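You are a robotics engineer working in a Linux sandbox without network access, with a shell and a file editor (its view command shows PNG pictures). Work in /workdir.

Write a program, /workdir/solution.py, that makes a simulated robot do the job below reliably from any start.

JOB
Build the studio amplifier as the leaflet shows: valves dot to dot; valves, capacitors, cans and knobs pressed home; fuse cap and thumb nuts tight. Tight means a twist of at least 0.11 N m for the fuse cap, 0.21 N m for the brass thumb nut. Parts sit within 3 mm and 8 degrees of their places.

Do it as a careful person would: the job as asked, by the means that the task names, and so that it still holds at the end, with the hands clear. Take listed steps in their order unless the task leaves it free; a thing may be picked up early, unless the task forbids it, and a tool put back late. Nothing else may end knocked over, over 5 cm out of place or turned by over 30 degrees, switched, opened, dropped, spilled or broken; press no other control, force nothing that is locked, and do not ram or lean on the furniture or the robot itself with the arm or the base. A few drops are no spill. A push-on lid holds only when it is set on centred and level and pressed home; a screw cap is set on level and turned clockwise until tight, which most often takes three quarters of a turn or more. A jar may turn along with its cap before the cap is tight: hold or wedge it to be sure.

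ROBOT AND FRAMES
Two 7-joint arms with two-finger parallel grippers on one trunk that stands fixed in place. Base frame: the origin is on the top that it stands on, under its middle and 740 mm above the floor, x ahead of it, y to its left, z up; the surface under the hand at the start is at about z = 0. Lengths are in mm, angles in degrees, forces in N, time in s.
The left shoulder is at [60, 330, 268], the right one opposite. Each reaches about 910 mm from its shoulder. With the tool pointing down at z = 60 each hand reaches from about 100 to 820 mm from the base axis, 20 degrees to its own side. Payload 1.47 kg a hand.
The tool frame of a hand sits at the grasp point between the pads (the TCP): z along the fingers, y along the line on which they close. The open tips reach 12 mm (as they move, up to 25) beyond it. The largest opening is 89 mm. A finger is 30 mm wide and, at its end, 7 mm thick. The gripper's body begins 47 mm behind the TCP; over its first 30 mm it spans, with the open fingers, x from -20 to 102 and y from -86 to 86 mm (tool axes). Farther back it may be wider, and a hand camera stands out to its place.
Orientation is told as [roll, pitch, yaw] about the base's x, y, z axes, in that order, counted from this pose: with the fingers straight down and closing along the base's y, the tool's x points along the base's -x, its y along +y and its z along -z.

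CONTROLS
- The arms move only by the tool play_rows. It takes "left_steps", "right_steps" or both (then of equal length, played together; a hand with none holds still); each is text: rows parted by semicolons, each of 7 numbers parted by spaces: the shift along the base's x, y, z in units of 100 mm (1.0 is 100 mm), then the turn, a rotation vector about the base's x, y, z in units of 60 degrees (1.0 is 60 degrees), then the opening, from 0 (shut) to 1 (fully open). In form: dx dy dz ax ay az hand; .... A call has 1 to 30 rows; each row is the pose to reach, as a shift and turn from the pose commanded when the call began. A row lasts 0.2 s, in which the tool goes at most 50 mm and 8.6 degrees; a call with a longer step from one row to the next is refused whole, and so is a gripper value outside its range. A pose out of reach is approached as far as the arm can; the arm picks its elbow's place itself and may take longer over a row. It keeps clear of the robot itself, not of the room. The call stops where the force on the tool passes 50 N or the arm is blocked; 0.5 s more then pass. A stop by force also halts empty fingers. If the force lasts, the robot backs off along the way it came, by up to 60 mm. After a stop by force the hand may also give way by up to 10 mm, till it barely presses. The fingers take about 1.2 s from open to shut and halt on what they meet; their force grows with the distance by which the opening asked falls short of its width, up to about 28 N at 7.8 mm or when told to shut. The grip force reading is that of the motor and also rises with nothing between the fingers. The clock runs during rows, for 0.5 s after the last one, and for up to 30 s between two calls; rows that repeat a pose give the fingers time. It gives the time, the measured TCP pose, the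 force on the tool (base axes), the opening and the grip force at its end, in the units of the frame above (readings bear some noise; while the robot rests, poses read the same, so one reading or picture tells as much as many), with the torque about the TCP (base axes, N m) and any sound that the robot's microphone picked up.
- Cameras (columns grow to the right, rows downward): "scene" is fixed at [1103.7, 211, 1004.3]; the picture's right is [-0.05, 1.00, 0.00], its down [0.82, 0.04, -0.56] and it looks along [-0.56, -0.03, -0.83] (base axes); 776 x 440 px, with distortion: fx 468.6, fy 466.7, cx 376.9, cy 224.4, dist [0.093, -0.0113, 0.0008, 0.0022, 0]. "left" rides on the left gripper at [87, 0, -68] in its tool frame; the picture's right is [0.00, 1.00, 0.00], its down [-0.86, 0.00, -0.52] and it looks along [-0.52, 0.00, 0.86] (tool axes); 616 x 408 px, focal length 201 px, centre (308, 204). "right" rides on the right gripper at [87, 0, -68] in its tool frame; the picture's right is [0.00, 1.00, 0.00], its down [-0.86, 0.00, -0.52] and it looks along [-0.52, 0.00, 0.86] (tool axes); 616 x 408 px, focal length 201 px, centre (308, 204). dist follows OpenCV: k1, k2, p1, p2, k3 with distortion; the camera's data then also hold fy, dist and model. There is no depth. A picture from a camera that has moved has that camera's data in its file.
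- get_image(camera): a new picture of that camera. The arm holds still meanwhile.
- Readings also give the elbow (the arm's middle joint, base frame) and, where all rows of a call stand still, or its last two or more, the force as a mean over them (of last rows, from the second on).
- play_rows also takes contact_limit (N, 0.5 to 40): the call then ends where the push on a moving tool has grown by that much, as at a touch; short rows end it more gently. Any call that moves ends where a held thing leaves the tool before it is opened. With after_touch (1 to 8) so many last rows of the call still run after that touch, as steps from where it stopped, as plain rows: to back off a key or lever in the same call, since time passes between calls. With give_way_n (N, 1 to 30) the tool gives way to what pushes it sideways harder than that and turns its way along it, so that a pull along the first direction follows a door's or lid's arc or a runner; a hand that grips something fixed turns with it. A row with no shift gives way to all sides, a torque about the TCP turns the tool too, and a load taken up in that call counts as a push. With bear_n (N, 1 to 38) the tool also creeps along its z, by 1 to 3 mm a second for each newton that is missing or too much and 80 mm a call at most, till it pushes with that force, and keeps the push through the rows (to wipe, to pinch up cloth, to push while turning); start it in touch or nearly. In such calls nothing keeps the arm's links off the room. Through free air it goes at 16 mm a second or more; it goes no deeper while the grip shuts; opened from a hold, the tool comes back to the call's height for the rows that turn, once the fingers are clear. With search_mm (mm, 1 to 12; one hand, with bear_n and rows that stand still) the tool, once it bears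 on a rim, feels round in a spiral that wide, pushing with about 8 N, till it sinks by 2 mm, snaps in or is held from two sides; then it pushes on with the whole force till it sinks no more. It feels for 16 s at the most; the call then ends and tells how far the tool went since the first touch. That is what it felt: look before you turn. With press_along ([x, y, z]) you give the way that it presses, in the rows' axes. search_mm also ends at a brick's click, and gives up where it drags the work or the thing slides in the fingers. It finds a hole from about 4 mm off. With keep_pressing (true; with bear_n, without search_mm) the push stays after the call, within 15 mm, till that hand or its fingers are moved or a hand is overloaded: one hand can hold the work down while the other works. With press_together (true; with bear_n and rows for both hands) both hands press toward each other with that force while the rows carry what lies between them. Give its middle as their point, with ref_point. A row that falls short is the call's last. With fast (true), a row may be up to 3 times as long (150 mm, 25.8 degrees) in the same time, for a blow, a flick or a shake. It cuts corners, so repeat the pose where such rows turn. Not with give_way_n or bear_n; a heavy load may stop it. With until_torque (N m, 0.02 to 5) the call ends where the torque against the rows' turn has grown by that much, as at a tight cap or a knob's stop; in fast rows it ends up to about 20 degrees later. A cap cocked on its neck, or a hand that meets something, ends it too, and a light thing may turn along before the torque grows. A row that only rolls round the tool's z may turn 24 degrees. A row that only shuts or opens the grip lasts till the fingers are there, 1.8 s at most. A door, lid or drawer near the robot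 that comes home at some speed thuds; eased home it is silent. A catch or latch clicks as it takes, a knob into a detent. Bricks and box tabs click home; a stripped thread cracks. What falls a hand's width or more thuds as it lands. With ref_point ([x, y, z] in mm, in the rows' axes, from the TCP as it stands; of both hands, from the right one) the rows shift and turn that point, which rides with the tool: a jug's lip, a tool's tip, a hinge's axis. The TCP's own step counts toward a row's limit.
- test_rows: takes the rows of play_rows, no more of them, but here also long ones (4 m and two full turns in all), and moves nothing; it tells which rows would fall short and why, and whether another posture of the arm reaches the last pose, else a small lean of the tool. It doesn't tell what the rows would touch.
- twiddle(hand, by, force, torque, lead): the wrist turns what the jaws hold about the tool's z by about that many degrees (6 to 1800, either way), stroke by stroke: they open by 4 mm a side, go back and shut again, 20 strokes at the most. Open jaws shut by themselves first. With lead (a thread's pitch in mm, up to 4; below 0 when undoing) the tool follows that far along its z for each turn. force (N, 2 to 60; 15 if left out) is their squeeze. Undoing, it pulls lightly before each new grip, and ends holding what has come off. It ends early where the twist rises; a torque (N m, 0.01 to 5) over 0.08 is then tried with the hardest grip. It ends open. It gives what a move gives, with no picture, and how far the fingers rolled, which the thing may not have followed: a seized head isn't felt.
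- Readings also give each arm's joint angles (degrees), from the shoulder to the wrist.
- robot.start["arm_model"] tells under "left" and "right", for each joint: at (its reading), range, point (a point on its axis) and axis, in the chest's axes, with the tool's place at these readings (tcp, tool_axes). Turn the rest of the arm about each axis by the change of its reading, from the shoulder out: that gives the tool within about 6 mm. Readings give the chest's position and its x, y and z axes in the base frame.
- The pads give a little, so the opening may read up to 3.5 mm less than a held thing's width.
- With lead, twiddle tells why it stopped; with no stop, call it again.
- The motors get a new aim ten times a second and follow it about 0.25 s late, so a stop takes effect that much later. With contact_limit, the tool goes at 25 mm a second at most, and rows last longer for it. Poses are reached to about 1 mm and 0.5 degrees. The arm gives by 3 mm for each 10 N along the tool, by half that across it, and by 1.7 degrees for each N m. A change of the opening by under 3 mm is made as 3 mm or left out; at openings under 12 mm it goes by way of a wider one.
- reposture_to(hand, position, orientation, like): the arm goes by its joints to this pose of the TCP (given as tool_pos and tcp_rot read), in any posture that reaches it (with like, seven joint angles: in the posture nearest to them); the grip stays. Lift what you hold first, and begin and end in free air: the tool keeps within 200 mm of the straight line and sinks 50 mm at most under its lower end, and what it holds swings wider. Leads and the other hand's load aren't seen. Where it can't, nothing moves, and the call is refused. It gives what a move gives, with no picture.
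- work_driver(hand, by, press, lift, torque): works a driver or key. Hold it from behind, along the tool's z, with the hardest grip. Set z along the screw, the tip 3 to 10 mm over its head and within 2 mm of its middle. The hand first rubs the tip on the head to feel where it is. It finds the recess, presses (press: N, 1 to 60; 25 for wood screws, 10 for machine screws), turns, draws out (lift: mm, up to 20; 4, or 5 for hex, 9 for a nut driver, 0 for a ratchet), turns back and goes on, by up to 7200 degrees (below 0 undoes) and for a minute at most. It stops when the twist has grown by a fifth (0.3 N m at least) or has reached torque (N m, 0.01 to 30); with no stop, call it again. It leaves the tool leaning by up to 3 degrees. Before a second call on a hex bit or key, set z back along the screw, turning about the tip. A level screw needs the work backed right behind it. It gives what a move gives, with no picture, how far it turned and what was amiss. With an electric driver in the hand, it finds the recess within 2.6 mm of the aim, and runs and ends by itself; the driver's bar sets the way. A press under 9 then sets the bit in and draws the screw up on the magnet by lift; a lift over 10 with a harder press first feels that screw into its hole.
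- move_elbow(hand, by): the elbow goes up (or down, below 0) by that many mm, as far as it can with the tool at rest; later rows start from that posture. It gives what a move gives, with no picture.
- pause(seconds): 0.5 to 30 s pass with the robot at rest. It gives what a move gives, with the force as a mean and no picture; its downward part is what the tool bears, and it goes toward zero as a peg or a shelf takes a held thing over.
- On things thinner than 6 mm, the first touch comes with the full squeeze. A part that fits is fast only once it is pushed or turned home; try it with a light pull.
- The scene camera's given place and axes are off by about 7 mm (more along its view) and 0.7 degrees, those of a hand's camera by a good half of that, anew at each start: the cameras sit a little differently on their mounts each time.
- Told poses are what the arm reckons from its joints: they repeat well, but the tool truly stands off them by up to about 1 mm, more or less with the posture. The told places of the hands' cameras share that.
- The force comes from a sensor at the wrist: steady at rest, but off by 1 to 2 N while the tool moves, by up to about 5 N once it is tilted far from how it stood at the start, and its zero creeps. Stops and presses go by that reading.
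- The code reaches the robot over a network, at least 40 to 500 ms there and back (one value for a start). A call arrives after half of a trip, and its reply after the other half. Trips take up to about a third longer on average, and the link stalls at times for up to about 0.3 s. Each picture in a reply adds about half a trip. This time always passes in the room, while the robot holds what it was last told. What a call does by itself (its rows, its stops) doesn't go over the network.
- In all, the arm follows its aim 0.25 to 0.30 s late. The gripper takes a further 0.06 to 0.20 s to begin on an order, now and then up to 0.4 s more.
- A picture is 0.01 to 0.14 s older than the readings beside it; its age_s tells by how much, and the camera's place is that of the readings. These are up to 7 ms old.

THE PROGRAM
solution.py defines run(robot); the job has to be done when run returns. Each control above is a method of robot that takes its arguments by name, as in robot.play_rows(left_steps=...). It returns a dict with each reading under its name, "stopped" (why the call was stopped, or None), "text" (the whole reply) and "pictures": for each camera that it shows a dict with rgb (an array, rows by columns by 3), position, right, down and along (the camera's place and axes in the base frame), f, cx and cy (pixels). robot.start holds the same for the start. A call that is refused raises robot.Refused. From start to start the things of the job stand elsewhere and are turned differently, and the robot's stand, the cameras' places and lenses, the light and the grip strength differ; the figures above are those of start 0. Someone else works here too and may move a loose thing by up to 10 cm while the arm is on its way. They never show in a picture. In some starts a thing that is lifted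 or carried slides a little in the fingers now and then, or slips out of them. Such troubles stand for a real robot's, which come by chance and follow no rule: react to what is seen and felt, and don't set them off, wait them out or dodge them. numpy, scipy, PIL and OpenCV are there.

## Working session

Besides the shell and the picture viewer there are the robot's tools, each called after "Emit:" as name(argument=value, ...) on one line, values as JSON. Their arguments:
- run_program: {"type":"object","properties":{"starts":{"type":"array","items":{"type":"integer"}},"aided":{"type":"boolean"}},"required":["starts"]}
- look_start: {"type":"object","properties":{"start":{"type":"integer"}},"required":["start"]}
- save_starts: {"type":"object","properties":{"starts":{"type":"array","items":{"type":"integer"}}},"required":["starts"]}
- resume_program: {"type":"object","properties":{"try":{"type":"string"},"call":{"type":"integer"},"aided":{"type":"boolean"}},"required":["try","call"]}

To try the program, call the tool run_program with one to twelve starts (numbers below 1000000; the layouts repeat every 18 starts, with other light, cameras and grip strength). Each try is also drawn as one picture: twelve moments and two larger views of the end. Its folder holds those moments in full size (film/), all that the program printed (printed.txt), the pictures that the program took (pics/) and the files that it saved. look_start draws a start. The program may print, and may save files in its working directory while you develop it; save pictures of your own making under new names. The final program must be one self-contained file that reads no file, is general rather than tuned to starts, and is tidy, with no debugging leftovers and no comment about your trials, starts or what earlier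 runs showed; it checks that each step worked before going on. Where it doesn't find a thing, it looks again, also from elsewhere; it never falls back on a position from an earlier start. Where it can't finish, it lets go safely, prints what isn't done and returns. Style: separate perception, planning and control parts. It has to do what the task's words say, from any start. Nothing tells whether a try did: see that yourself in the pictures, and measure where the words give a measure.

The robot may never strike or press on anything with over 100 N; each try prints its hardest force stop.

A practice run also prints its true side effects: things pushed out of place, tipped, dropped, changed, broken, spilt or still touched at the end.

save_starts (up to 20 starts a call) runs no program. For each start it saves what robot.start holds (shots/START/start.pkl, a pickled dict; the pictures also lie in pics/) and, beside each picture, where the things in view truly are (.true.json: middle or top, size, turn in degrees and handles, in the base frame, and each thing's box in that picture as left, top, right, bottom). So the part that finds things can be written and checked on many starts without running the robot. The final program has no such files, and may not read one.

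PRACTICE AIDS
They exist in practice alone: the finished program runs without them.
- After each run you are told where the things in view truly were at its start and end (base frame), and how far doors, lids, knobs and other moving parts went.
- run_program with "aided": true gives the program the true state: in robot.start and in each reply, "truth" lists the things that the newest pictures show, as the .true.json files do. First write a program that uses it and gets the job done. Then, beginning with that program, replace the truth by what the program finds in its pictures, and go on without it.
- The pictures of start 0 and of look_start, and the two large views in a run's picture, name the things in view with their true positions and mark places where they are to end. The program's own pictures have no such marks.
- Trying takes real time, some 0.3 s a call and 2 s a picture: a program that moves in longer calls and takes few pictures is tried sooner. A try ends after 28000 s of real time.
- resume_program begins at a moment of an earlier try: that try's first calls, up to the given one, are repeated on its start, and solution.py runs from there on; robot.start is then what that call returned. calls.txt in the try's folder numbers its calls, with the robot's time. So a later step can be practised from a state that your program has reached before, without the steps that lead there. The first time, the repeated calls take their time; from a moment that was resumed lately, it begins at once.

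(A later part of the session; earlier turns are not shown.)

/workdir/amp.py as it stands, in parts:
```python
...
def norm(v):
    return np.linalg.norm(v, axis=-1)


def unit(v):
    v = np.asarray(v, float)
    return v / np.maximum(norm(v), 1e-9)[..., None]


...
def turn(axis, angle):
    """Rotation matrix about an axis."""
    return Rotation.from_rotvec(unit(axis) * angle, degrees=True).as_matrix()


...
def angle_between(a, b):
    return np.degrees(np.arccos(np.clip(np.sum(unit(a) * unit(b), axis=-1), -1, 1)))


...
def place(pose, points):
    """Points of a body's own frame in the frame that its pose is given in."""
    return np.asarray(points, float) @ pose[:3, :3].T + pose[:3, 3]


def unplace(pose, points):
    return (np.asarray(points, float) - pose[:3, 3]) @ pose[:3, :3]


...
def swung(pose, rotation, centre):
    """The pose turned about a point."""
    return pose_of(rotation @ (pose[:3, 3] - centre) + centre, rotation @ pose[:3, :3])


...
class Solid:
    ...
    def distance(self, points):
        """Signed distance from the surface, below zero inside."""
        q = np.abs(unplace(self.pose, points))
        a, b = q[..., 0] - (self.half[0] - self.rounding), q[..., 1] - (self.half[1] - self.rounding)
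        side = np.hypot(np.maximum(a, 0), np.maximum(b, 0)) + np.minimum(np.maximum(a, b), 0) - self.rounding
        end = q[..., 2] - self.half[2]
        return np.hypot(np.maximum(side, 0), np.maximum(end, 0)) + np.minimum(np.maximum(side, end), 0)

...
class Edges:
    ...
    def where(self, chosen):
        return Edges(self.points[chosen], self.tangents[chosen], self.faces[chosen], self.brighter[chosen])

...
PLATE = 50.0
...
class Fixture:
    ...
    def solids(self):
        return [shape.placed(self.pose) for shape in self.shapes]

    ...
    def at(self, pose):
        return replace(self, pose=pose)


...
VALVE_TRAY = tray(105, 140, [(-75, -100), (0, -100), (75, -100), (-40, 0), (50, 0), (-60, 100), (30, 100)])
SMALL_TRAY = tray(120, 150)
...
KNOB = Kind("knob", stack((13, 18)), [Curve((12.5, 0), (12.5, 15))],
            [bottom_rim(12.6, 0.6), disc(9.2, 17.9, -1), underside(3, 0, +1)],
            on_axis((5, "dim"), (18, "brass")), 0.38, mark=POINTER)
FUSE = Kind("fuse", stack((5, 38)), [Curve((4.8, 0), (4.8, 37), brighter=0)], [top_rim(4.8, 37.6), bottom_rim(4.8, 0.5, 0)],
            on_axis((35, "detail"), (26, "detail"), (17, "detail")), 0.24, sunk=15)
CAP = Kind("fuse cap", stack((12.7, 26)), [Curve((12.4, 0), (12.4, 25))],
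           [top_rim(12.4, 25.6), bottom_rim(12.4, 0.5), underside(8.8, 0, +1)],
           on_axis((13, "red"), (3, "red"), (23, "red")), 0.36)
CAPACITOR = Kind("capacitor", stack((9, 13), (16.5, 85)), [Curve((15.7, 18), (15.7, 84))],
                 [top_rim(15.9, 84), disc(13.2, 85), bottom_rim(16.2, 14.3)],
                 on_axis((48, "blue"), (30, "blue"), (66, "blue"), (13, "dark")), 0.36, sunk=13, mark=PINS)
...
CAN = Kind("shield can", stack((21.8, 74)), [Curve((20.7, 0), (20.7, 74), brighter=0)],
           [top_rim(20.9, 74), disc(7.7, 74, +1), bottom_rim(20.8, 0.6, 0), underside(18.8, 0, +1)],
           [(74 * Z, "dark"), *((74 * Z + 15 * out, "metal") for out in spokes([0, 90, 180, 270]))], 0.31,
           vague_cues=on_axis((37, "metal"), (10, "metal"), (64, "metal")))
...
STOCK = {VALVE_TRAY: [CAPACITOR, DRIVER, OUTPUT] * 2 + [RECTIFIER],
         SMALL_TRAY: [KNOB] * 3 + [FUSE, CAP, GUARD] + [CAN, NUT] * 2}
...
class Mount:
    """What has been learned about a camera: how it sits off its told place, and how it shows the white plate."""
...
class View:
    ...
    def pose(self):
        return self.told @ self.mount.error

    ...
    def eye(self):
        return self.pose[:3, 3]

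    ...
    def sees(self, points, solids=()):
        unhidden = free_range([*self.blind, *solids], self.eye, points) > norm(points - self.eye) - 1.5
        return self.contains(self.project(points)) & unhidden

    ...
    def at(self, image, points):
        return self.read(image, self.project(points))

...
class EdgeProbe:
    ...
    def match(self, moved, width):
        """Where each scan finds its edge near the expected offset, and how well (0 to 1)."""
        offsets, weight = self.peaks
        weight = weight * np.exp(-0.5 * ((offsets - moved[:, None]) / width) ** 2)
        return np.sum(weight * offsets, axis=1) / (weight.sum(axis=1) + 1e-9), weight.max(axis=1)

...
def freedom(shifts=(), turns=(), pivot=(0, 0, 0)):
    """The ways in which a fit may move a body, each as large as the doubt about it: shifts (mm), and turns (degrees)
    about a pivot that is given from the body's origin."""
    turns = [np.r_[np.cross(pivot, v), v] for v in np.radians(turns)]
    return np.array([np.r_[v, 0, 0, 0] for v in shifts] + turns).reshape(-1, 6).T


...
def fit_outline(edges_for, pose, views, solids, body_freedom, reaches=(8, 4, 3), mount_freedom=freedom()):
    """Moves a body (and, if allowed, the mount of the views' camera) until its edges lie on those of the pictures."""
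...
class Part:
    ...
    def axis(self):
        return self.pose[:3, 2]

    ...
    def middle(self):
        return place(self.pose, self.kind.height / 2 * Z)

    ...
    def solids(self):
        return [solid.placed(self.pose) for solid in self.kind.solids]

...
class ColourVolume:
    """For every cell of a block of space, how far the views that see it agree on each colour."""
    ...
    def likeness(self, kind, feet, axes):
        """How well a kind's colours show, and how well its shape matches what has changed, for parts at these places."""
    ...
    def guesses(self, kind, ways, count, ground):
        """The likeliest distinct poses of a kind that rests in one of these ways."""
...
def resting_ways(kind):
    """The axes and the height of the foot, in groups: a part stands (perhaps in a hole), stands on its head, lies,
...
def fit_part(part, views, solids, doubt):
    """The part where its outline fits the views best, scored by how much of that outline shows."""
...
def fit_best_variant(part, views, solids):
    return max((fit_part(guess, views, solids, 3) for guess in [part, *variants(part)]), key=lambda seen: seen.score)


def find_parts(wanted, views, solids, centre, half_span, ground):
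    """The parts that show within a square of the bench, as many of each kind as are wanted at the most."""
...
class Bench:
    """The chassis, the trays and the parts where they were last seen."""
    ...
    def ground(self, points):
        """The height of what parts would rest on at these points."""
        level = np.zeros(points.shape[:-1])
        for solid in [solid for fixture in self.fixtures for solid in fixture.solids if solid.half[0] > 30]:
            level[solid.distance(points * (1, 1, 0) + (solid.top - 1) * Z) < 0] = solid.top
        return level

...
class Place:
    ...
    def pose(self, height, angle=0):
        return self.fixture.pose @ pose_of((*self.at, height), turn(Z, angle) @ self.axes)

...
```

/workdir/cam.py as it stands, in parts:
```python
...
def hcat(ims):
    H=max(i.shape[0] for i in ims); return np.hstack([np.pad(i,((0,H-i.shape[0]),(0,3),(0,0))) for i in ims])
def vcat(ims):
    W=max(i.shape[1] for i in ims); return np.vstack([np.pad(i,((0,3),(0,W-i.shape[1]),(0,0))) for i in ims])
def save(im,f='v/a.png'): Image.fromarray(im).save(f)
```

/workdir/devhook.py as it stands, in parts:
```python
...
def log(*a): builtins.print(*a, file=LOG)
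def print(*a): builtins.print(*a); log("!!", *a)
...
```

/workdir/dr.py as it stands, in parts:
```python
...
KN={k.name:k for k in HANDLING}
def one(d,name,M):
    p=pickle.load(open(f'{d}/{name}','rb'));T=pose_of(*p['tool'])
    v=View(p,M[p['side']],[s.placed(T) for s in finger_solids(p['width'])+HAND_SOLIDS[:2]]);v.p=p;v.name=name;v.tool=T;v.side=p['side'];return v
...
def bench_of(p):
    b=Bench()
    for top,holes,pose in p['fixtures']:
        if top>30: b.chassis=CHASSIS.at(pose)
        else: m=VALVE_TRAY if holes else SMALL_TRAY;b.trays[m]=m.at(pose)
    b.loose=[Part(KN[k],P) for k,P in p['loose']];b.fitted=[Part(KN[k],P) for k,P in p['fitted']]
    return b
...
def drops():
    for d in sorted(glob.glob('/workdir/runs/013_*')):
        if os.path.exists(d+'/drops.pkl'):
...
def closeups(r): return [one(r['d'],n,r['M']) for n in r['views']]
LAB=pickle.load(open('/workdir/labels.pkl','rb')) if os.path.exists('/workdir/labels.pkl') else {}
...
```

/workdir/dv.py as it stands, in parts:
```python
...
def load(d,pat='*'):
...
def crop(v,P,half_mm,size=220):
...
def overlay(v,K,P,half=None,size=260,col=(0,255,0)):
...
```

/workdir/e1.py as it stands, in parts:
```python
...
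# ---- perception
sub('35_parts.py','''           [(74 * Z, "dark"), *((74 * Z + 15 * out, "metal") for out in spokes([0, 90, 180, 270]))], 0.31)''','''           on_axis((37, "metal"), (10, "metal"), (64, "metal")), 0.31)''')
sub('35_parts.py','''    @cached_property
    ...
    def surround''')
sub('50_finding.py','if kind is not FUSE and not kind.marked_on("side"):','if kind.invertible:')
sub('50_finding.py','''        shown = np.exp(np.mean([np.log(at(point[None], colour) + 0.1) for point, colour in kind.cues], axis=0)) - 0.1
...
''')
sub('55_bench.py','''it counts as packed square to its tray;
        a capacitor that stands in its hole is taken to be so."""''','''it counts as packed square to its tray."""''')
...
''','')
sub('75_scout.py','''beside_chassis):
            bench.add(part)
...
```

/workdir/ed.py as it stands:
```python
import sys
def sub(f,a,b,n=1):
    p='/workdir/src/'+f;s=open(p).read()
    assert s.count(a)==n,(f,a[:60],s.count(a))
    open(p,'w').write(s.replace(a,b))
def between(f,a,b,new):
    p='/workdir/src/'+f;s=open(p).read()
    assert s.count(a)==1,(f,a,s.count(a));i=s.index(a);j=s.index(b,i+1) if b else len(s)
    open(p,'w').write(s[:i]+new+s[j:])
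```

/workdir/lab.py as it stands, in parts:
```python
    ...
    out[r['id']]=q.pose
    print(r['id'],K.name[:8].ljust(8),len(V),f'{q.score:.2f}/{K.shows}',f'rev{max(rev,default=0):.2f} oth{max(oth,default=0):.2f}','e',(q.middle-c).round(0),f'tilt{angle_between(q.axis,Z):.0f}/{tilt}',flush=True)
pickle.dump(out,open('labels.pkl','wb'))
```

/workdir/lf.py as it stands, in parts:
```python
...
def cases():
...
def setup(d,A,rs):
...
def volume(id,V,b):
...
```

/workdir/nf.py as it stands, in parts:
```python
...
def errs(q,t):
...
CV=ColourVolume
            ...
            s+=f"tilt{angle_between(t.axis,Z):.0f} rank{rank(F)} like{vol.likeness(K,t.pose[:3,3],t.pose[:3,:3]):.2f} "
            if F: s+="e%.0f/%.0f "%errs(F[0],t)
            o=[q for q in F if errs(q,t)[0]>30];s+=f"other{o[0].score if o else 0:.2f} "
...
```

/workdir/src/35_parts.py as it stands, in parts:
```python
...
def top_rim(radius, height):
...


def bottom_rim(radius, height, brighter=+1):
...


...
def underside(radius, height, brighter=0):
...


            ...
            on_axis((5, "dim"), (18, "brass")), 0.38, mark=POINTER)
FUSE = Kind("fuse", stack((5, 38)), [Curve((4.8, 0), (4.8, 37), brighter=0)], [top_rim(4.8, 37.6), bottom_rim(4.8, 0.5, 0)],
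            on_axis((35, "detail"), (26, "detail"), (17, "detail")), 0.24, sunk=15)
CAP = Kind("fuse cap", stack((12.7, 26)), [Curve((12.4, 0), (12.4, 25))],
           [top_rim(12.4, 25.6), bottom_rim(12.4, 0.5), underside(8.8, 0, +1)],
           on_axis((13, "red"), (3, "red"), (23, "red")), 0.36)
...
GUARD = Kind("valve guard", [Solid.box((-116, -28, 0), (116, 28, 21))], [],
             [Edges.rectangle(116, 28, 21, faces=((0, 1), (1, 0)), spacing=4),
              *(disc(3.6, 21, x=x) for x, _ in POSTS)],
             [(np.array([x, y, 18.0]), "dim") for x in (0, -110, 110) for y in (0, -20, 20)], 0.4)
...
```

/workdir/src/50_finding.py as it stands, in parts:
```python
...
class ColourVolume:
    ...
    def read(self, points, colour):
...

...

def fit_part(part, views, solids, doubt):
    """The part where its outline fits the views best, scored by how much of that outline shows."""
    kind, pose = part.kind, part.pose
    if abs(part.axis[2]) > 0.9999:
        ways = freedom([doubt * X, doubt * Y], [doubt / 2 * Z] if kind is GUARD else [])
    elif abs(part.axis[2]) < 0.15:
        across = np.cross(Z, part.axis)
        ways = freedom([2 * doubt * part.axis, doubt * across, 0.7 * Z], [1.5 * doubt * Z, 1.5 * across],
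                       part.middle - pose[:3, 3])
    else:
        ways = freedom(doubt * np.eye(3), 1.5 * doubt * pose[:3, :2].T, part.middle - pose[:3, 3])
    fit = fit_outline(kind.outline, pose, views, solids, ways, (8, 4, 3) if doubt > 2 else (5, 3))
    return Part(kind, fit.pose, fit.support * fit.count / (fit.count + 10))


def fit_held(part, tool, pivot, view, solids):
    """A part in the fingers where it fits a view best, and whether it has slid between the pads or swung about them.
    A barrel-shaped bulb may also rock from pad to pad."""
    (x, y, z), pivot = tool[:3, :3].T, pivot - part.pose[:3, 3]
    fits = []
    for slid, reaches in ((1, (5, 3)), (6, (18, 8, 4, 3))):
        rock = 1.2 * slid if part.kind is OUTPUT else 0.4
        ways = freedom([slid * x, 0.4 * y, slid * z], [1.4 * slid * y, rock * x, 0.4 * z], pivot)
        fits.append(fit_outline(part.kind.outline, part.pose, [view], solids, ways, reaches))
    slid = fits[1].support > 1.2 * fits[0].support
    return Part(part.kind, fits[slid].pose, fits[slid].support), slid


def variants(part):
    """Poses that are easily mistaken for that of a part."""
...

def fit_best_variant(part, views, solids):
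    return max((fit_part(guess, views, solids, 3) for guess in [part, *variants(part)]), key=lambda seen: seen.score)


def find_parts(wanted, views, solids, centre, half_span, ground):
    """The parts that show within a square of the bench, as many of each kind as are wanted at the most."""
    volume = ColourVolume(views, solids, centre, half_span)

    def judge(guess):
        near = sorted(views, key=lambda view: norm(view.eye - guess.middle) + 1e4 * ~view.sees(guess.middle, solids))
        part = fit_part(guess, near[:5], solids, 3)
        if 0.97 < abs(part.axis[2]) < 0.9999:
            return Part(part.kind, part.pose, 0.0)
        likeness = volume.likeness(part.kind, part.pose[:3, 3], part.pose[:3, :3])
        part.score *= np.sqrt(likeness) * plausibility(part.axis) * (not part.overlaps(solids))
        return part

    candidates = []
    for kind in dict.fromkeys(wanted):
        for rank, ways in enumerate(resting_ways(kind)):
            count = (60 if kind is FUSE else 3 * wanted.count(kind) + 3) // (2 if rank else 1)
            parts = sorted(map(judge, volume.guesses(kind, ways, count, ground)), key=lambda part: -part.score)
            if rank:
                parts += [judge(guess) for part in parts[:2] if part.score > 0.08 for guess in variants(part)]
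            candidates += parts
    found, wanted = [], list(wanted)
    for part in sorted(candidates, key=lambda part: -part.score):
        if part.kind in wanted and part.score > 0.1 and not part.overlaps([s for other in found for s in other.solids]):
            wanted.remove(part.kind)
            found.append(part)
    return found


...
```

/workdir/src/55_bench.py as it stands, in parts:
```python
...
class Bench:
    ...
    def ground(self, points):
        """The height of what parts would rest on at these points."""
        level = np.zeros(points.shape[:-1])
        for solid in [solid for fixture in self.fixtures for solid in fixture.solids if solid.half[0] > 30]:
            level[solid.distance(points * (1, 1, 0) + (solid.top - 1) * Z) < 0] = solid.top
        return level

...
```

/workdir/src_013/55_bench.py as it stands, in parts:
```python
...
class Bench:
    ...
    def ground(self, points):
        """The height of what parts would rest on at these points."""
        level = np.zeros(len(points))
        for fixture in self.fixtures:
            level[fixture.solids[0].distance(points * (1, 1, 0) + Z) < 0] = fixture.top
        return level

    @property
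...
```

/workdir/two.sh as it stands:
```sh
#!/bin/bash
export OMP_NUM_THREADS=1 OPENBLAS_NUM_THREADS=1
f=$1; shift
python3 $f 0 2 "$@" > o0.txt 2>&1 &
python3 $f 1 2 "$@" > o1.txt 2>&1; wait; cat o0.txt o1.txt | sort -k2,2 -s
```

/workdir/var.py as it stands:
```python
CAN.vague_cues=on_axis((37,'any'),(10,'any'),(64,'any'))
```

```bash
cd /workdir && export OMP_NUM_THREADS=1 OPENBLAS_NUM_THREADS=1 && echo > var.py; grep -H "FOUND fuse [0-9]\|EXAMINE fuse [TF]\|CONFIRM fuse [TF]" runs/012_start{66,67,68,74}/log.txt; cat > t.py <<'E'
from dr import *
import amp
for d in ['/workdir/runs/012_start'+s for s in sys.argv[1:]]:
    fs=sorted(glob.glob(d+'/p[0-9]*.pkl'));M={}
    for f in fs:
        s={'l':'left','r':'right'}[os.path.basename(f).split('_')[1]]
        if s not in M and 'survey' not in f: p=pickle.load(open(f,'rb'));M[s]=Mount(p['error'],p['white'])
    ref=bench_of(pickle.load(open([f for f in fs if 'survey' not in f][0],'rb')));t=[q for q in ref.loose if q.kind is FUSE][0]
    b=Bench();b.chassis=ref.chassis;b.trays=ref.trays;b.loose=[q for q in ref.loose if q.kind in STOCK[VALVE_TRAY]]
    V=[one(d,os.path.basename(f),M) for f in fs if f'_l_survey' in f][1:];S=b.solids();m=SMALL_TRAY
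    vol=ColourVolume(V,S,b.trays[m].pose[:3,3],300);g=lambda P:(lambda l:np.where(l<PLATE,l,-100))(b.ground(P))
    G=vol.guesses(FUSE,resting_ways(FUSE)[0],200,g)
    near=sorted(V,key=lambda v:norm(v.eye-t.middle)+1e4*~v.sees(t.middle,S))[:5]
    print(len(V),t.pose[:3,3],'like',vol.likeness(FUSE,t.pose[:3,3],np.eye(3)),'edge',fit_part(t,near,S,3).score,[(i,round(q.score,2),(q.middle-t.middle).round()) for i,q in enumerate(G) if norm(q.middle-t.middle)<20],G[59].score)
    for q in find_parts([FUSE]*4,V,S,b.trays[m].pose[:3,3],300,g): print('  ',round(q.score,2),q.middle.round(),q.axis.round(1))
E
python3 t.py 66 67 68 74
```

```text
runs/012_start66/log.txt:FOUND fuse 0.39 [792.2 366.7  24. ] 
runs/012_start66/log.txt:CONFIRM fuse True 0.30 at[792.3 366.5   5.   44.3   0. ] mark -1.3
runs/012_start67/log.txt:FOUND fuse 0.28 [753.5 195.2  19. ] 
runs/012_start67/log.txt:CONFIRM fuse True 0.37 at[ 751.9  195.7    0.  -132.9    0. ] mark 0.2
runs/012_start68/log.txt:FOUND fuse 0.41 [741.6 420.7  24. ] 
runs/012_start68/log.txt:CONFIRM fuse True 0.33 at[741.3 420.9   5.   57.7   0. ] mark 0.5
runs/012_start74/log.txt:FOUND fuse 0.27 [808.7 256.1  19. ] 
runs/012_start74/log.txt:CONFIRM fuse True 0.41 at[809.2 255.8   0.   38.    0. ] mark 0.9
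10 [792.24 366.66   5.  ] like 0.7065368787491093 edge 0.4798597368048238 [(4, np.float64(0.71), array([-1.,  1.,  0.])), (162, np.float64(0.58), array([-1., -3., 15.]))] 0.6317291955331361
   0.39 [792. 367.  24.] [0. 0. 1.]
   0.29 [447. 169.  53.] [ 0.9 -0.4  0. ]
   0.25 [524. 123.  55.] [-0.7 -0.7 -0. ]
   0.23 [411. 139.  54.] [ 0.4 -0.9  0. ]
10 [753.46 195.19   0.  ] like 0.691274858981365 edge 0.3269744123209816 [(15, np.float64(0.69), array([1., 1., 0.]))] 0.6368585391843233
   0.29 [418. 134.  53.] [ 0.2 -1.  -0. ]
   0.29 [434. 314.  69.] [0. 0. 1.]
   0.28 [753. 195.  19.] [0. 0. 1.]
   0.27 [450. 169.  53.] [ 0.9 -0.4 -0. ]
10 [741.61 420.73   5.  ] like 0.7044087947911297 edge 0.4884285886887612 [(20, np.float64(0.7), array([0., 1., 0.])), (77, np.float64(0.64), array([ 0., -7.,  0.])), (193, np.float64(0.59), array([ 0., -3., 15.]))] 0.6556582405286875
   0.42 [419. 300.  69.] [0. 0. 1.]
   0.41 [742. 421.  24.] [0. 0. 1.]
   0.35 [417. 134.  53.] [ 0.1 -1.  -0. ]
   0.3 [446. 170.  54.] [ 0.9 -0.4  0. ]
10 [808.71 256.12   0.  ] like 0.7814361651882182 edge 0.30982025181872985 [(0, np.float64(0.78), array([2., 0., 0.])), (192, np.float64(0.57), array([-6.,  0.,  0.]))] 0.6252016563570763
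   0.28 [413. 134.  53.] [ 0.4 -0.9 -0. ]
   0.27 [809. 256.  19.] [0. 0. 1.]
   0.24 [580. 265.  20.] [ 0.6 -0.8  0. ]
   0.23 [572. 170.  55.] [-0.7 -0.7 -0. ]
```

```bash
cd /workdir && export OMP_NUM_THREADS=1 OPENBLAS_NUM_THREADS=1 && python3 - <<'E'
from ed import *
sub('55_bench.py','''        for solid in [solid for fixture in self.fixtures for solid in fixture.solids if solid.half[0] > 30]:
            level[solid.distance(points * (1, 1, 0) + (solid.top - 1) * Z) < 0] = solid.top
''','''        for fixture in self.fixtures:
            for shape in [shape for shape in fixture.shapes if shape.half[0] > 30]:
                level[shape.distance(unplace(fixture.pose, points * (1, 1, 0) + (shape.top - 1) * Z)) < 0] = shape.top
''')
E
./mk.sh; cat > ex.py <<'E'
"finder followed by the close look"
from nf import *
for d,A,n,rs,new in list(cases())[int(sys.argv[1])::int(sys.argv[2])]:
    new=[r for r in new if r['id'] in LAB and (not sys.argv[3:] or r['id'] in sys.argv[3:] or r['kind'].split()[-1] in sys.argv[3:])]
    if not new: continue
    V,b,parts=setup(d,A,rs);base=list(b.loose)
    for r in new:
        K=r['K'];b.loose=base+[q for k,q in parts.items() if k!=r['id']];t=parts[r['id']]
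        amp.ColourVolume=CV;vol=volume(r['id'],V,b);vol.compared=True;amp.ColourVolume=lambda *a:vol
        F=find_parts([K]*3,V,b.solids(),None,None,b.ground);i=next((i for i,q in enumerate(F) if errs(q,t)[0]<25),-1)
        if i<0: print(r['id'],K.name,'NOT FOUND');continue
        C=closeups(r);bb=bench_of(C[0].p);S=bb.solids()+[s for k,q in parts.items() if int(k[3:])<int(r['id'][3:]) for s in q.solids];q=fit_best_variant(F[i],C,S);e=errs(q,t)
        print(r['id'],K.name[-6:].strip().replace(' ','_'),f'rank{i}',"e%.0f/%.0f ->"%errs(F[i],t),"e%.0f/%.0f"%e,f'{q.score:.2f}/{K.shows}','BAD' if e[0]>3 or e[1]>6 or q.score<K.shows else '',flush=True)
E
./two.sh ex.py
```

```text
78.2 acitor rank0 e1/3 -> e0/0 0.56/0.36 
84.1 acitor rank0 e12/179 -> e1/1 0.41/0.36 
86.2 acitor rank0 e1/0 -> e1/0 0.72/0.36 
79.0 fuse rank0 e1/2 -> e10/1 0.44/0.24 BAD
80.6 fuse rank0 e1/0 -> e0/0 0.40/0.24 
82.6 fuse NOT FOUND
88.5 fuse rank0 e0/0 -> e0/0 0.59/0.24 
86.1 fuse rank0 e1/3 -> e0/0 0.50/0.24 
84.4 guard rank0 e16/0 -> e17/0 0.34/0.4 BAD
86.3 guard rank0 e1/0 -> e1/0 0.58/0.4 
78.7 guard rank0 e1/0 -> e1/0 0.57/0.4 
79.3 knob rank0 e1/0 -> e0/0 0.64/0.38 
82.7 knob rank0 e5/31 -> e2/149 0.22/0.38 BAD
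85.6 knob rank0 e1/0 -> e0/0 0.58/0.38 
86.4 knob rank0 e0/0 -> e0/0 0.62/0.38 
89.5 knob rank0 e1/2 -> e0/1 0.60/0.38 
78.6 knob rank0 e1/1 -> e0/1 0.61/0.38 
79.6 knob rank0 e1/0 -> e0/0 0.52/0.38 
80.2 knob rank0 e0/0 -> e0/0 0.54/0.38 
80.3 knob rank0 e1/18 -> e0/8 0.45/0.38 BAD
84.0 knob rank0 e1/1 -> e0/3 0.58/0.38 
84.3 knob rank0 e0/0 -> e0/0 0.59/0.38 
88.1 knob rank0 e0/0 -> e0/0 0.54/0.38 
89.1 knob rank0 e1/17 -> e0/5 0.51/0.38 
79.1 ld_can rank0 e1/1 -> e0/0 0.51/0.31 
79.7 ld_can rank0 e2/2 -> e0/0 0.49/0.31 
84.7 ld_can rank0 e0/0 -> e0/0 0.50/0.31 
86.5 ld_can rank1 e8/75 -> e6/75 0.12/0.31 BAD
82.0 ld_can rank0 e3/1 -> e1/2 0.35/0.31 
82.3 ld_can rank0 e1/2 -> e0/0 0.48/0.31 
78.0 se_cap rank0 e1/180 -> e0/180 0.72/0.36 BAD
79.2 se_cap rank0 e1/0 -> e0/0 0.62/0.36 
85.5 se_cap rank0 e1/0 -> e0/0 0.63/0.36 
82.2 se_cap rank0 e2/1 -> e0/3 0.54/0.36 
88.2 se_cap rank0 e1/1 -> e0/2 0.60/0.36 
89.3 se_cap rank0 e1/179 -> e0/0 0.64/0.36 
78.3 valve rank0 e9/0 -> e9/0 0.26/0.23 BAD
82.5 valve rank0 e2/1 -> e0/0 0.35/0.23 
86.6 valve rank0 e1/2 -> e1/0 0.42/0.25 
88.4 valve rank0 e1/0 -> e0/0 0.39/0.23 
88.6 valve rank0 e2/2 -> e0/0 0.46/0.25 
88.7 valve rank0 e1/0 -> e1/0 0.48/0.23 
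89.7 valve rank0 e3/3 -> e0/1 0.48/0.25 
78.5 valve rank0 e2/1 -> e0/0 0.41/0.23 
79.4 valve rank0 e1/0 -> e0/0 0.45/0.23 
79.5 valve rank0 e2/1 -> e0/0 0.39/0.23 
80.0 valve rank0 e1/11 -> e0/0 0.32/0.25 
80.1 valve rank0 e2/0 -> e0/0 0.35/0.23 
85.0 valve rank0 e3/3 -> e0/0 0.35/0.23 
85.1 valve rank0 e0/1 -> e0/0 0.43/0.25 
89.2 valve rank0 e1/1 -> e1/1 0.40/0.23 
```

```bash
cd /workdir && export OMP_NUM_THREADS=1 OPENBLAS_NUM_THREADS=1 && cat > t.py <<'E'
from dr import *
ims=[]
for r in drops():
    if r['id'] in('86.1','79.0','88.5','80.6'):
        P=LAB[r['id']];hs=np.arange(-3,42.);pr=[]
        for v in closeups(r):
            o=unit((unplace(P,v.eye))*(1,1,0));pr.append(v.at(v.tones,place(P,4.6*o+hs[:,None]*Z))[:,2])
        print(r['id'],(100*np.mean(pr,0)).round().astype(int))
    if r['id'] in('78.0','85.5','89.3','82.0'):
        for v in closeups(r): ims.append(overlay(v,r['K'],LAB[r['id']],size=200));ims.append(crop(v,Part(r['K'],LAB[r['id']]).middle,max(r['K'].height*.55,12)+10,200)[0])
save(vcat([hcat(ims[i:i+6]) for i in range(0,len(ims),6)]))
E
python3 t.py
```

```text
79.0 [32 31 27 20 15 10  6  5  4  4  5  7 10 11 12 12 12 12 12 12 12 11 11 11 11 11 11 11 11 10 10  9  7  5  4  3  3  3  2  2  2  1  1  1  1]
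80.6 [4 3 3 3 3 3 3 2 3 3 4 4 5 6 6 7 8 8 8 8 9 9 9 9 9 8 8 8 8 7 7 6 5 4 3 3 2 2 3 3 4 4 5 5 6]
86.1 [36 33 29 25 20 16 14 12 11 11 11 11 11 11 11 12 13 13 14 14 14 14 14 14 14 14 13 13 12 12 12 13 12 11 10 10 10 11 12 14 16 19 23 27 31]
88.5 [28 27 27 28 29 29 27 25 22 19 17 15 15 16 17 18 19 20 20 20 20 20 19 19 19 20 20 19 19 18 18 19 22 24 27 27 27 24 20 14  8  6  5  5  6]
```

View /workdir/v/a.png

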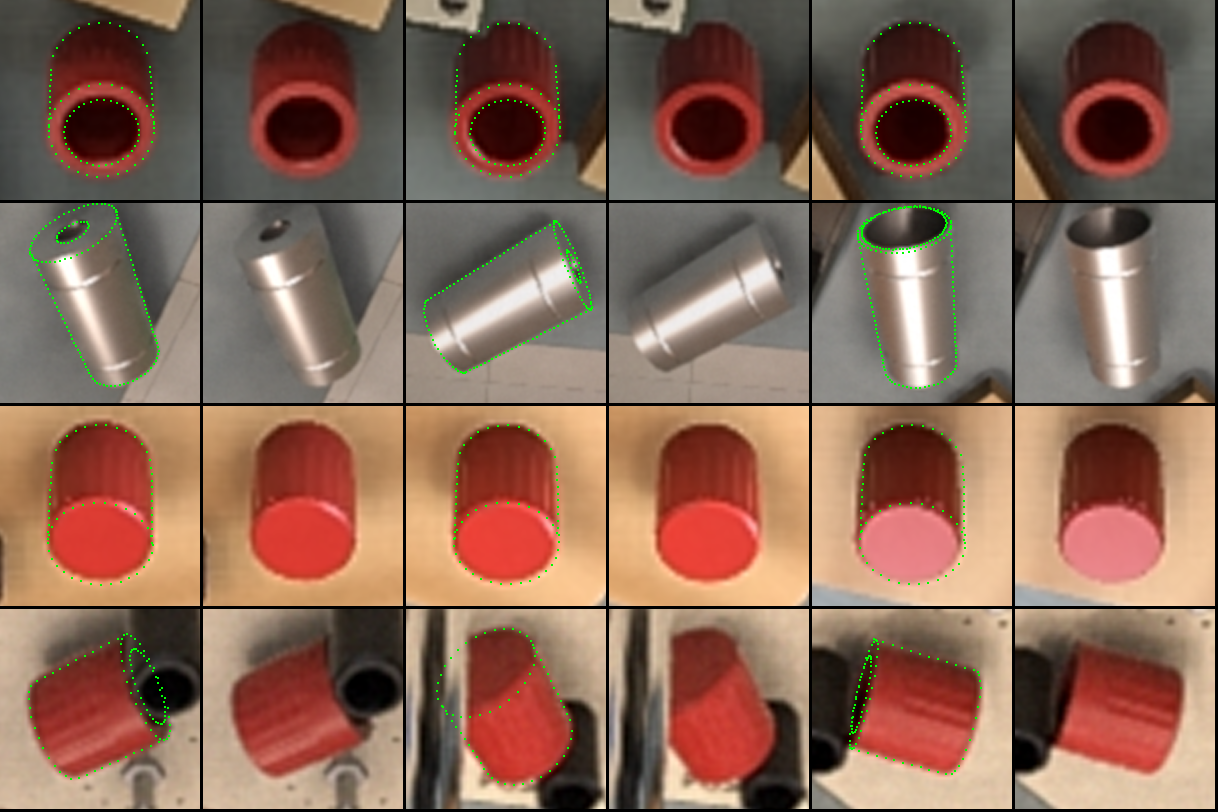

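```bash
cd /workdir && export OMP_NUM_THREADS=1 OPENBLAS_NUM_THREADS=1 && python3 - <<'E'
from ed import *
between('50_finding.py','def fit_part(','def fit_held','''def fit_resting(part, views, solids, doubt):
    """Fits a part's outline to the views, moving it only as it can move while it rests as it does."""
    kind, pose = part.kind, part.pose
    if abs(part.axis[2]) > 0.9999:
        ways = freedom([doubt * X, doubt * Y], [doubt / 2 * Z] if kind is GUARD else [])
    elif abs(part.axis[2]) < 0.15:
        across = np.cross(Z, part.axis)
        ways = freedom([2 * doubt * part.axis, doubt * across, 0.7 * Z], [1.5 * doubt * Z, 1.5 * across],
                       part.middle - pose[:3, 3])
    else:
        ways = freedom(doubt * np.eye(3), 1.5 * doubt * pose[:3, :2].T, part.middle - pose[:3, 3])
    return fit_outline(kind.outline, pose, views, solids, ways, (8, 4, 3) if doubt > 2 else (5, 3))


def fit_part(part, views, solids, doubt, rivals=()):
    """The part, or that one of its rivals, whose outline fits the views best, scored by how much of it shows."""
    fits = [fit_resting(guess, views, solids, doubt) for guess in (part, *rivals)]
    merits = [(fit.support - 0.7 * part.kind.shows) * fit.count for fit in fits]
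    fit = fits[np.argmax(merits) if max(merits) > 1.1 * merits[0] else 0]
    return Part(part.kind, fit.pose, fit.support * fit.count / (fit.count + 10))


''')
between('50_finding.py','def fit_best_variant','def find_parts','')
sub('75_scout.py','fit_best_variant(part, views, solids)','fit_part(part, views, solids, 3, variants(part))')
sub('50_finding.py','count = (60 if kind is FUSE else 3 * wanted.count(kind) + 3)','count = (60 if kind is FUSE or volume.compared else 3 * wanted.count(kind) + 3)')
sub('35_parts.py','''[top_rim(4.8, 37.6), bottom_rim(4.8, 0.5, 0)],''','''
            [top_rim(4.8, 37.6), bottom_rim(4.8, 0.5, 0)],''')
sub('35_parts.py','brighter=0)], \n','brighter=0)],\n')
E
./mk.sh; sed -i 's/fit_best_variant(F\[i\],C,S)/fit_part(F[i],C,S,3,variants(F[i]))/' ex.py; ./two.sh ex.py | grep -v "e[01]/[0-3] 0.../0.[0-9]* $"
```

```text
82.6 fuse NOT FOUND
84.4 guard rank0 e16/0 -> e17/0 0.34/0.4 BAD
82.7 knob rank0 e5/31 -> e2/149 0.22/0.38 BAD
80.3 knob rank0 e1/18 -> e1/8 0.44/0.38 BAD
78.0 se_cap rank0 e1/180 -> e0/180 0.72/0.36 BAD
78.3 valve rank0 e9/0 -> e9/0 0.26/0.23 BAD
```

```bash
cd /workdir && export OMP_NUM_THREADS=1 OPENBLAS_NUM_THREADS=1 && cat > t.py <<'E'
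from dr import *
for r in drops():
    if r['id'] in LAB and r['K'] in (CAP,CAN,KNOB,CAPACITOR):
        K=r['K'];C=closeups(r);S=bench_of(C[0].p).solids();q=Part(K,LAB[r['id']])
        ax=np.cross(Z,q.axis) if abs(q.axis[2])<.99 else X
        fs=[fit_resting(x,C,S,3) for x in(q,Part(K,swung(q.pose,turn(ax,180),q.middle)))]
        print(r['id'],K.name,f'tilt{angle_between(q.axis,Z):.0f}',[(round(f.support,2),f.count,round((f.support-.7*K.shows)*f.count)) for f in fs])
E
python3 t.py | sort -k2,2 -s
```

```text
78.2 capacitor tilt90 [(0.58, 270, 87), (0.38, 220, 29)]
84.1 capacitor tilt90 [(0.42, 285, 48), (0.22, 313, -10)]
86.2 capacitor tilt0 [(0.66, 405, 166), (0.44, 218, 41)]
78.0 fuse cap tilt180 [(0.57, 225, 71), (0.78, 153, 81)]
79.2 fuse cap tilt0 [(0.65, 167, 66), (0.42, 235, 39)]
82.2 fuse cap tilt91 [(0.58, 174, 57), (0.48, 181, 41)]
84.8 fuse cap tilt90 [(0.58, 162, 54), (0.54, 184, 53)]
85.5 fuse cap tilt0 [(0.66, 165, 68), (0.44, 239, 45)]
86.7 fuse cap tilt88 [(0.67, 182, 75), (0.61, 186, 67)]
88.2 fuse cap tilt90 [(0.63, 158, 60), (0.54, 170, 49)]
89.3 fuse cap tilt88 [(0.68, 159, 67), (0.63, 157, 59)]
78.6 knob tilt88 [(0.66, 147, 58), (0.43, 152, 26)]
78.8 knob tilt0 [(0.67, 139, 57), (0.3, 130, 5)]
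79.3 knob tilt0 [(0.69, 119, 51), (0.25, 116, -2)]
79.6 knob tilt0 [(0.56, 140, 41), (0.26, 131, -1)]
80.2 knob tilt0 [(0.57, 145, 43), (0.21, 145, -8)]
80.3 knob tilt88 [(0.59, 111, 36), (0.4, 110, 15)]
82.7 knob tilt31 [(0.44, 117, 20), (0.35, 123, 10)]
84.0 knob tilt87 [(0.61, 130, 45), (0.43, 138, 23)]
84.3 knob tilt0 [(0.64, 126, 47), (0.31, 125, 5)]
85.6 knob tilt0 [(0.63, 118, 43), (0.36, 127, 12)]
86.4 knob tilt0 [(0.66, 144, 57), (0.31, 131, 6)]
88.1 knob tilt0 [(0.57, 128, 39), (0.28, 127, 1)]
88.8 knob tilt0 [(0.57, 143, 44), (0.28, 127, 2)]
89.1 knob tilt87 [(0.7, 107, 46), (0.49, 115, 26)]
89.5 knob tilt88 [(0.65, 113, 44), (0.5, 106, 25)]
78.9 shield can tilt103 [(0.58, 395, 145), (0.54, 369, 119)]
79.1 shield can tilt69 [(0.52, 359, 109), (0.44, 412, 91)]
79.7 shield can tilt91 [(0.51, 315, 92), (0.44, 310, 69)]
80.9 shield can tilt91 [(0.57, 378, 132), (0.5, 382, 109)]
82.0 shield can tilt90 [(0.35, 419, 56), (0.32, 417, 41)]
82.3 shield can tilt89 [(0.5, 331, 92), (0.48, 316, 84)]
84.7 shield can tilt0 [(0.51, 446, 131), (0.37, 535, 83)]
85.8 shield can tilt90 [(0.57, 397, 141), (0.49, 381, 103)]
86.5 shield can tilt75 [(0.69, 359, 171), (0.56, 374, 129)]
89.8 shield can tilt89 [(0.55, 366, 123), (0.51, 372, 109)]
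```

```bash
cd /workdir && export OMP_NUM_THREADS=1 OPENBLAS_NUM_THREADS=1 && python3 - <<'E'
from ed import *
sub('50_finding.py','''    merits = [(fit.support - 0.7 * part.kind.shows) * fit.count for fit in fits]
    fit = fits[np.argmax(merits) if max(merits) > 1.1 * merits[0] else 0]
''','''    fit = max(fits, key=lambda fit: (fit.support - 0.7 * part.kind.shows) * fit.count)
''')
sub('50_finding.py','''    if abs(part.axis[2]) > 0.9999:
        poses = [swung''','''    if abs(part.axis[2]) > 0.9999 or kind is FUSE:
        poses = [swung''')
sub('35_parts.py','bottom_rim(12.4, 0.5), underside(8.8, 0, +1)','bottom_rim(12.4, 0.5, 0), underside(9, 0, +1)')
E
./mk.sh; python3 t.py | grep cap.t; cat > t2.py <<'E'
"normal close looks of run 012: does a variant ever win wrongly?"
from dr import *
import re
n=0
for d in sorted(glob.glob('/workdir/runs/012_*'))[int(sys.argv[1])::int(sys.argv[2])]:
    L=open(d+'/log.txt').read().split('\n');pics=[]
    for l in L:
        if l.startswith('  pic') and 'examine' in l: pics.append(l.split()[1])
        if l.startswith('EXAMINE') and pics:
            m=re.match(r'EXAMINE (.*) (True|False) (\S+) at\[(.*?)\]',l);ps,pics=pics,[]
            if not m or m[2]=='False': continue
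            K=KN[m[1]];at=np.array(m[4].split(),float);V=[]
            for f in ps:
                p=pickle.load(open(f'{d}/{f}','rb'));V.append(one(d,f,{p['side']:Mount(p['error'],p['white'])}))
            b=bench_of(V[0].p);q=min([q for q in b.loose if q.kind is K],key=lambda q:norm(q.pose[:3,3]-at[:3]));S=b.solids(without=q)
            a=fit_part(q,V,S,3);c=fit_part(q,V,S,3,variants(q));n+=1
            if norm(a.middle-c.middle)>1.5 or angle_between(a.axis,c.axis)>3: print(d[-2:],K.name,ps[0],f'tilt{angle_between(a.axis,Z):.0f} {a.score:.2f} -> {c.score:.2f} moved{norm(a.middle-c.middle):.0f}/{angle_between(a.axis,c.axis):.0f}')
print('n',n)
E
./two.sh t2.py
```

```text
78.0 fuse cap tilt180 [(0.77, 230, 119), (0.78, 153, 81)]
79.2 fuse cap tilt0 [(0.65, 167, 66), (0.49, 239, 57)]
82.2 fuse cap tilt91 [(0.58, 176, 59), (0.5, 182, 45)]
84.8 fuse cap tilt90 [(0.59, 160, 54), (0.54, 185, 53)]
85.5 fuse cap tilt0 [(0.66, 165, 68), (0.49, 242, 56)]
86.7 fuse cap tilt88 [(0.68, 174, 74), (0.64, 183, 72)]
88.2 fuse cap tilt90 [(0.65, 154, 61), (0.57, 169, 54)]
89.3 fuse cap tilt88 [(0.71, 155, 71), (0.63, 158, 60)]
                         ~~~^^^^^^^^^^^^^^^^^^^^^^^^^^^^^^^^^^^^^^^^^^^^^^^^^^^^^^^^^^^^^^^^^^^^^^^^^^^^
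                         ~~~^^^^^^^^^^^^^^^^^^^^^^^^^^^^^^^^^^^^^^^^^^^^^^^^^^^^^^^^^^^^^^^^^^^^^^^^^^^^
  File "/workdir/t2.py", line 15, in <module>
  File "/workdir/t2.py", line 15, in <module>
Traceback (most recent call last):
Traceback (most recent call last):
67 capacitor p023_r_examinecapacitor.pkl tilt91 0.48 -> 0.54 moved13/180
    b=bench_of(V[0].p);q=min([q for q in b.loose if q.kind is K],key=lambda q:norm(q.pose[:3,3]-at[:3]));S=b.solids(without=q)
    b=bench_of(V[0].p);q=min([q for q in b.loose if q.kind is K],key=lambda q:norm(q.pose[:3,3]-at[:3]));S=b.solids(without=q)
ValueError: min() iterable argument is empty
ValueError: min() iterable argument is empty
```

```bash
cd /workdir && export OMP_NUM_THREADS=1 OPENBLAS_NUM_THREADS=1 && python3 - <<'E'
from ed import *
sub('50_finding.py','(fit.support - 0.7 * part.kind.shows)','(fit.support - part.kind.shows)')
s=open('t2.py').read().replace("b=bench_of(V[0].p);q=min","b=bench_of(V[0].p)\n            if not [q for q in b.loose if q.kind is K]: continue\n            q=min");open('t2.py','w').write(s)
E
./mk.sh; ./two.sh t2.py; ./two.sh ex.py can cap capacitor fuse| grep -v "e[01]/[0-3] 0.../0.[0-9]* $"
```

```text
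n 50
n 56
74 capacitor p071_r_examinecapacitor.pkl tilt91 0.36 -> 0.37 moved3/1
67 capacitor p023_r_examinecapacitor.pkl tilt91 0.48 -> 0.54 moved13/180
82.6 fuse NOT FOUND
```

```bash
cd /workdir && export OMP_NUM_THREADS=1 OPENBLAS_NUM_THREADS=1 && (python3 mock.py 0 1 2 3 4 5 6 7 8 > o0.txt 2>&1 &) ; timeout 570 python3 mock.py 9 10 11 12 13 14 15 16 17 > o1.txt 2>&1; sleep 5; cat o0.txt o1.txt | cut -c1-260
```

```text
0 t1095 calls479 pics103 short0 [5, 5] [5, 5] knoR1 knoR2 knoR2 [60, 270] capR2 driR1 shiR1 recR2 outR1 [290, 290] [270, 270]
1 t1125 calls495 pics106 short0 [5, 5] [5, 5] knoR1 knoR1 knoR3 [60, 270] capR1 capR3 shiR1 shiR1 recR3 outR1 [300, 290] [260, 260]
2 t1036 calls459 pics97 short0 [5, 5] [5, 5] knoR2 knoR2 knoR2 [10, 270] capR1 capR1 driR1 driR1 shiR1 recR2 outR1 [290, 290] [270, 270]
3 t1192 calls516 pics117 short0 [5, 5] [5, 5] knoR2 knoR1 knoR3 [10, 270] capR4 driR1 recR4 outR1 [290, 290] [270, 270]
4 t1207 calls520 pics118 short0 [5, 5] [5, 5] knoR1 knoR1 knoR2 [10, 270] capR2 capR2 driR1 driR2 shiR1 recR3 outR1 [300, 300] [270, 270]
5 t1090 calls479 pics106 short3 [5, 5] [5, 5] knoR1 knoR2 knoR1 [10, 270] capR1 capR2 driR1 driR1 recR2 valR1 [290, 290] [280, 290]
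6 t1104 calls488 pics103 short1 [5, 5] [5, 5] knoR1 knoR2 knoR2 [10, 270] capR1 capR1 driR2 shiR1 recR3 outR1 valR1 [300, 300] [300, 290]
7 t1162 calls510 pics111 short0 [5, 5] [5, 5] knoR1 knoR2 knoR2 [10, 270] capR1 driR2 shiR1 recR2 outR1 [300, 300] [300, 290]
8 t1136 calls496 pics108 short1 [5, 5] [5, 5] knoR1 knoR2 knoR5 [60, 270] capR1 driR2 shiR1 recR1 outR1 outR1 [300, 300] [300, 280]
9 t1237 calls534 pics117 short0 [5, 5] [5, 5] knoR1 knoR2 knoR2 [60, 270] capR6 driR1 driR1 shiR1 recR2 outR1 [290, 290] [260, 260]
10 t1103 calls484 pics106 short0 [5, 5] [5, 5] knoR1 knoR2 knoR2 [10, 270] capR2 capR2 driR1 shiR1 recR3 outR1 [290, 290] [290, 280]
11 t1102 calls488 pics102 short0 [5, 5] [5, 5] knoR2 knoR2 knoR2 [10, 270] capR1 capR1 driR2 shiR1 recR2 outR2 [290, 290] [260, 260]
12 t1194 calls511 pics114 short0 [5, 5] [5, 5] knoR1 knoR2 knoR2 [60, 270] capR1 driR3 driR1 shiR2 recR3 outR1 outR1 [300, 300] [270, 270]
13 t1218 calls523 pics117 short0 [5, 5] [5, 5] knoR1 knoR1 knoR3 [10, 270] capR3 driR3 driR1 shiR1 recR1 outR1 [290, 290] [270, 270]
14 t1055 calls475 pics97 short0 [5, 5] [5, 5] knoR1 knoR1 knoR3 [10, 270] capR1 capR1 shiR1 shiR1 recR2 outR1 [290, 290] [270, 280] thuR1
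15 t1098 calls489 pics102 short0 [5, 5] [5, 5] knoR1 knoR2 knoR2 [10, 270] capR1 capR1 driR2 recR3 outR2 [300, 300] thuR1 [290, 290]
16 t1150 calls500 pics109 short0 [5, 5] [5, 5] knoR1 knoR1 knoR3 [80, 240] capR2 capR1 driR1 driR1 shiR1 shiR1 recR2 outR1 outR1 [300, 300] [270, 270] thuR1
17 t1123 calls483 pics106 short0 [5, 5] [5, 5] knoR1 knoR2 knoR2 [60, 270] capR1 capR2 driR1 shiR2 recR1 outR1 [300, 300] [290, 280]
```

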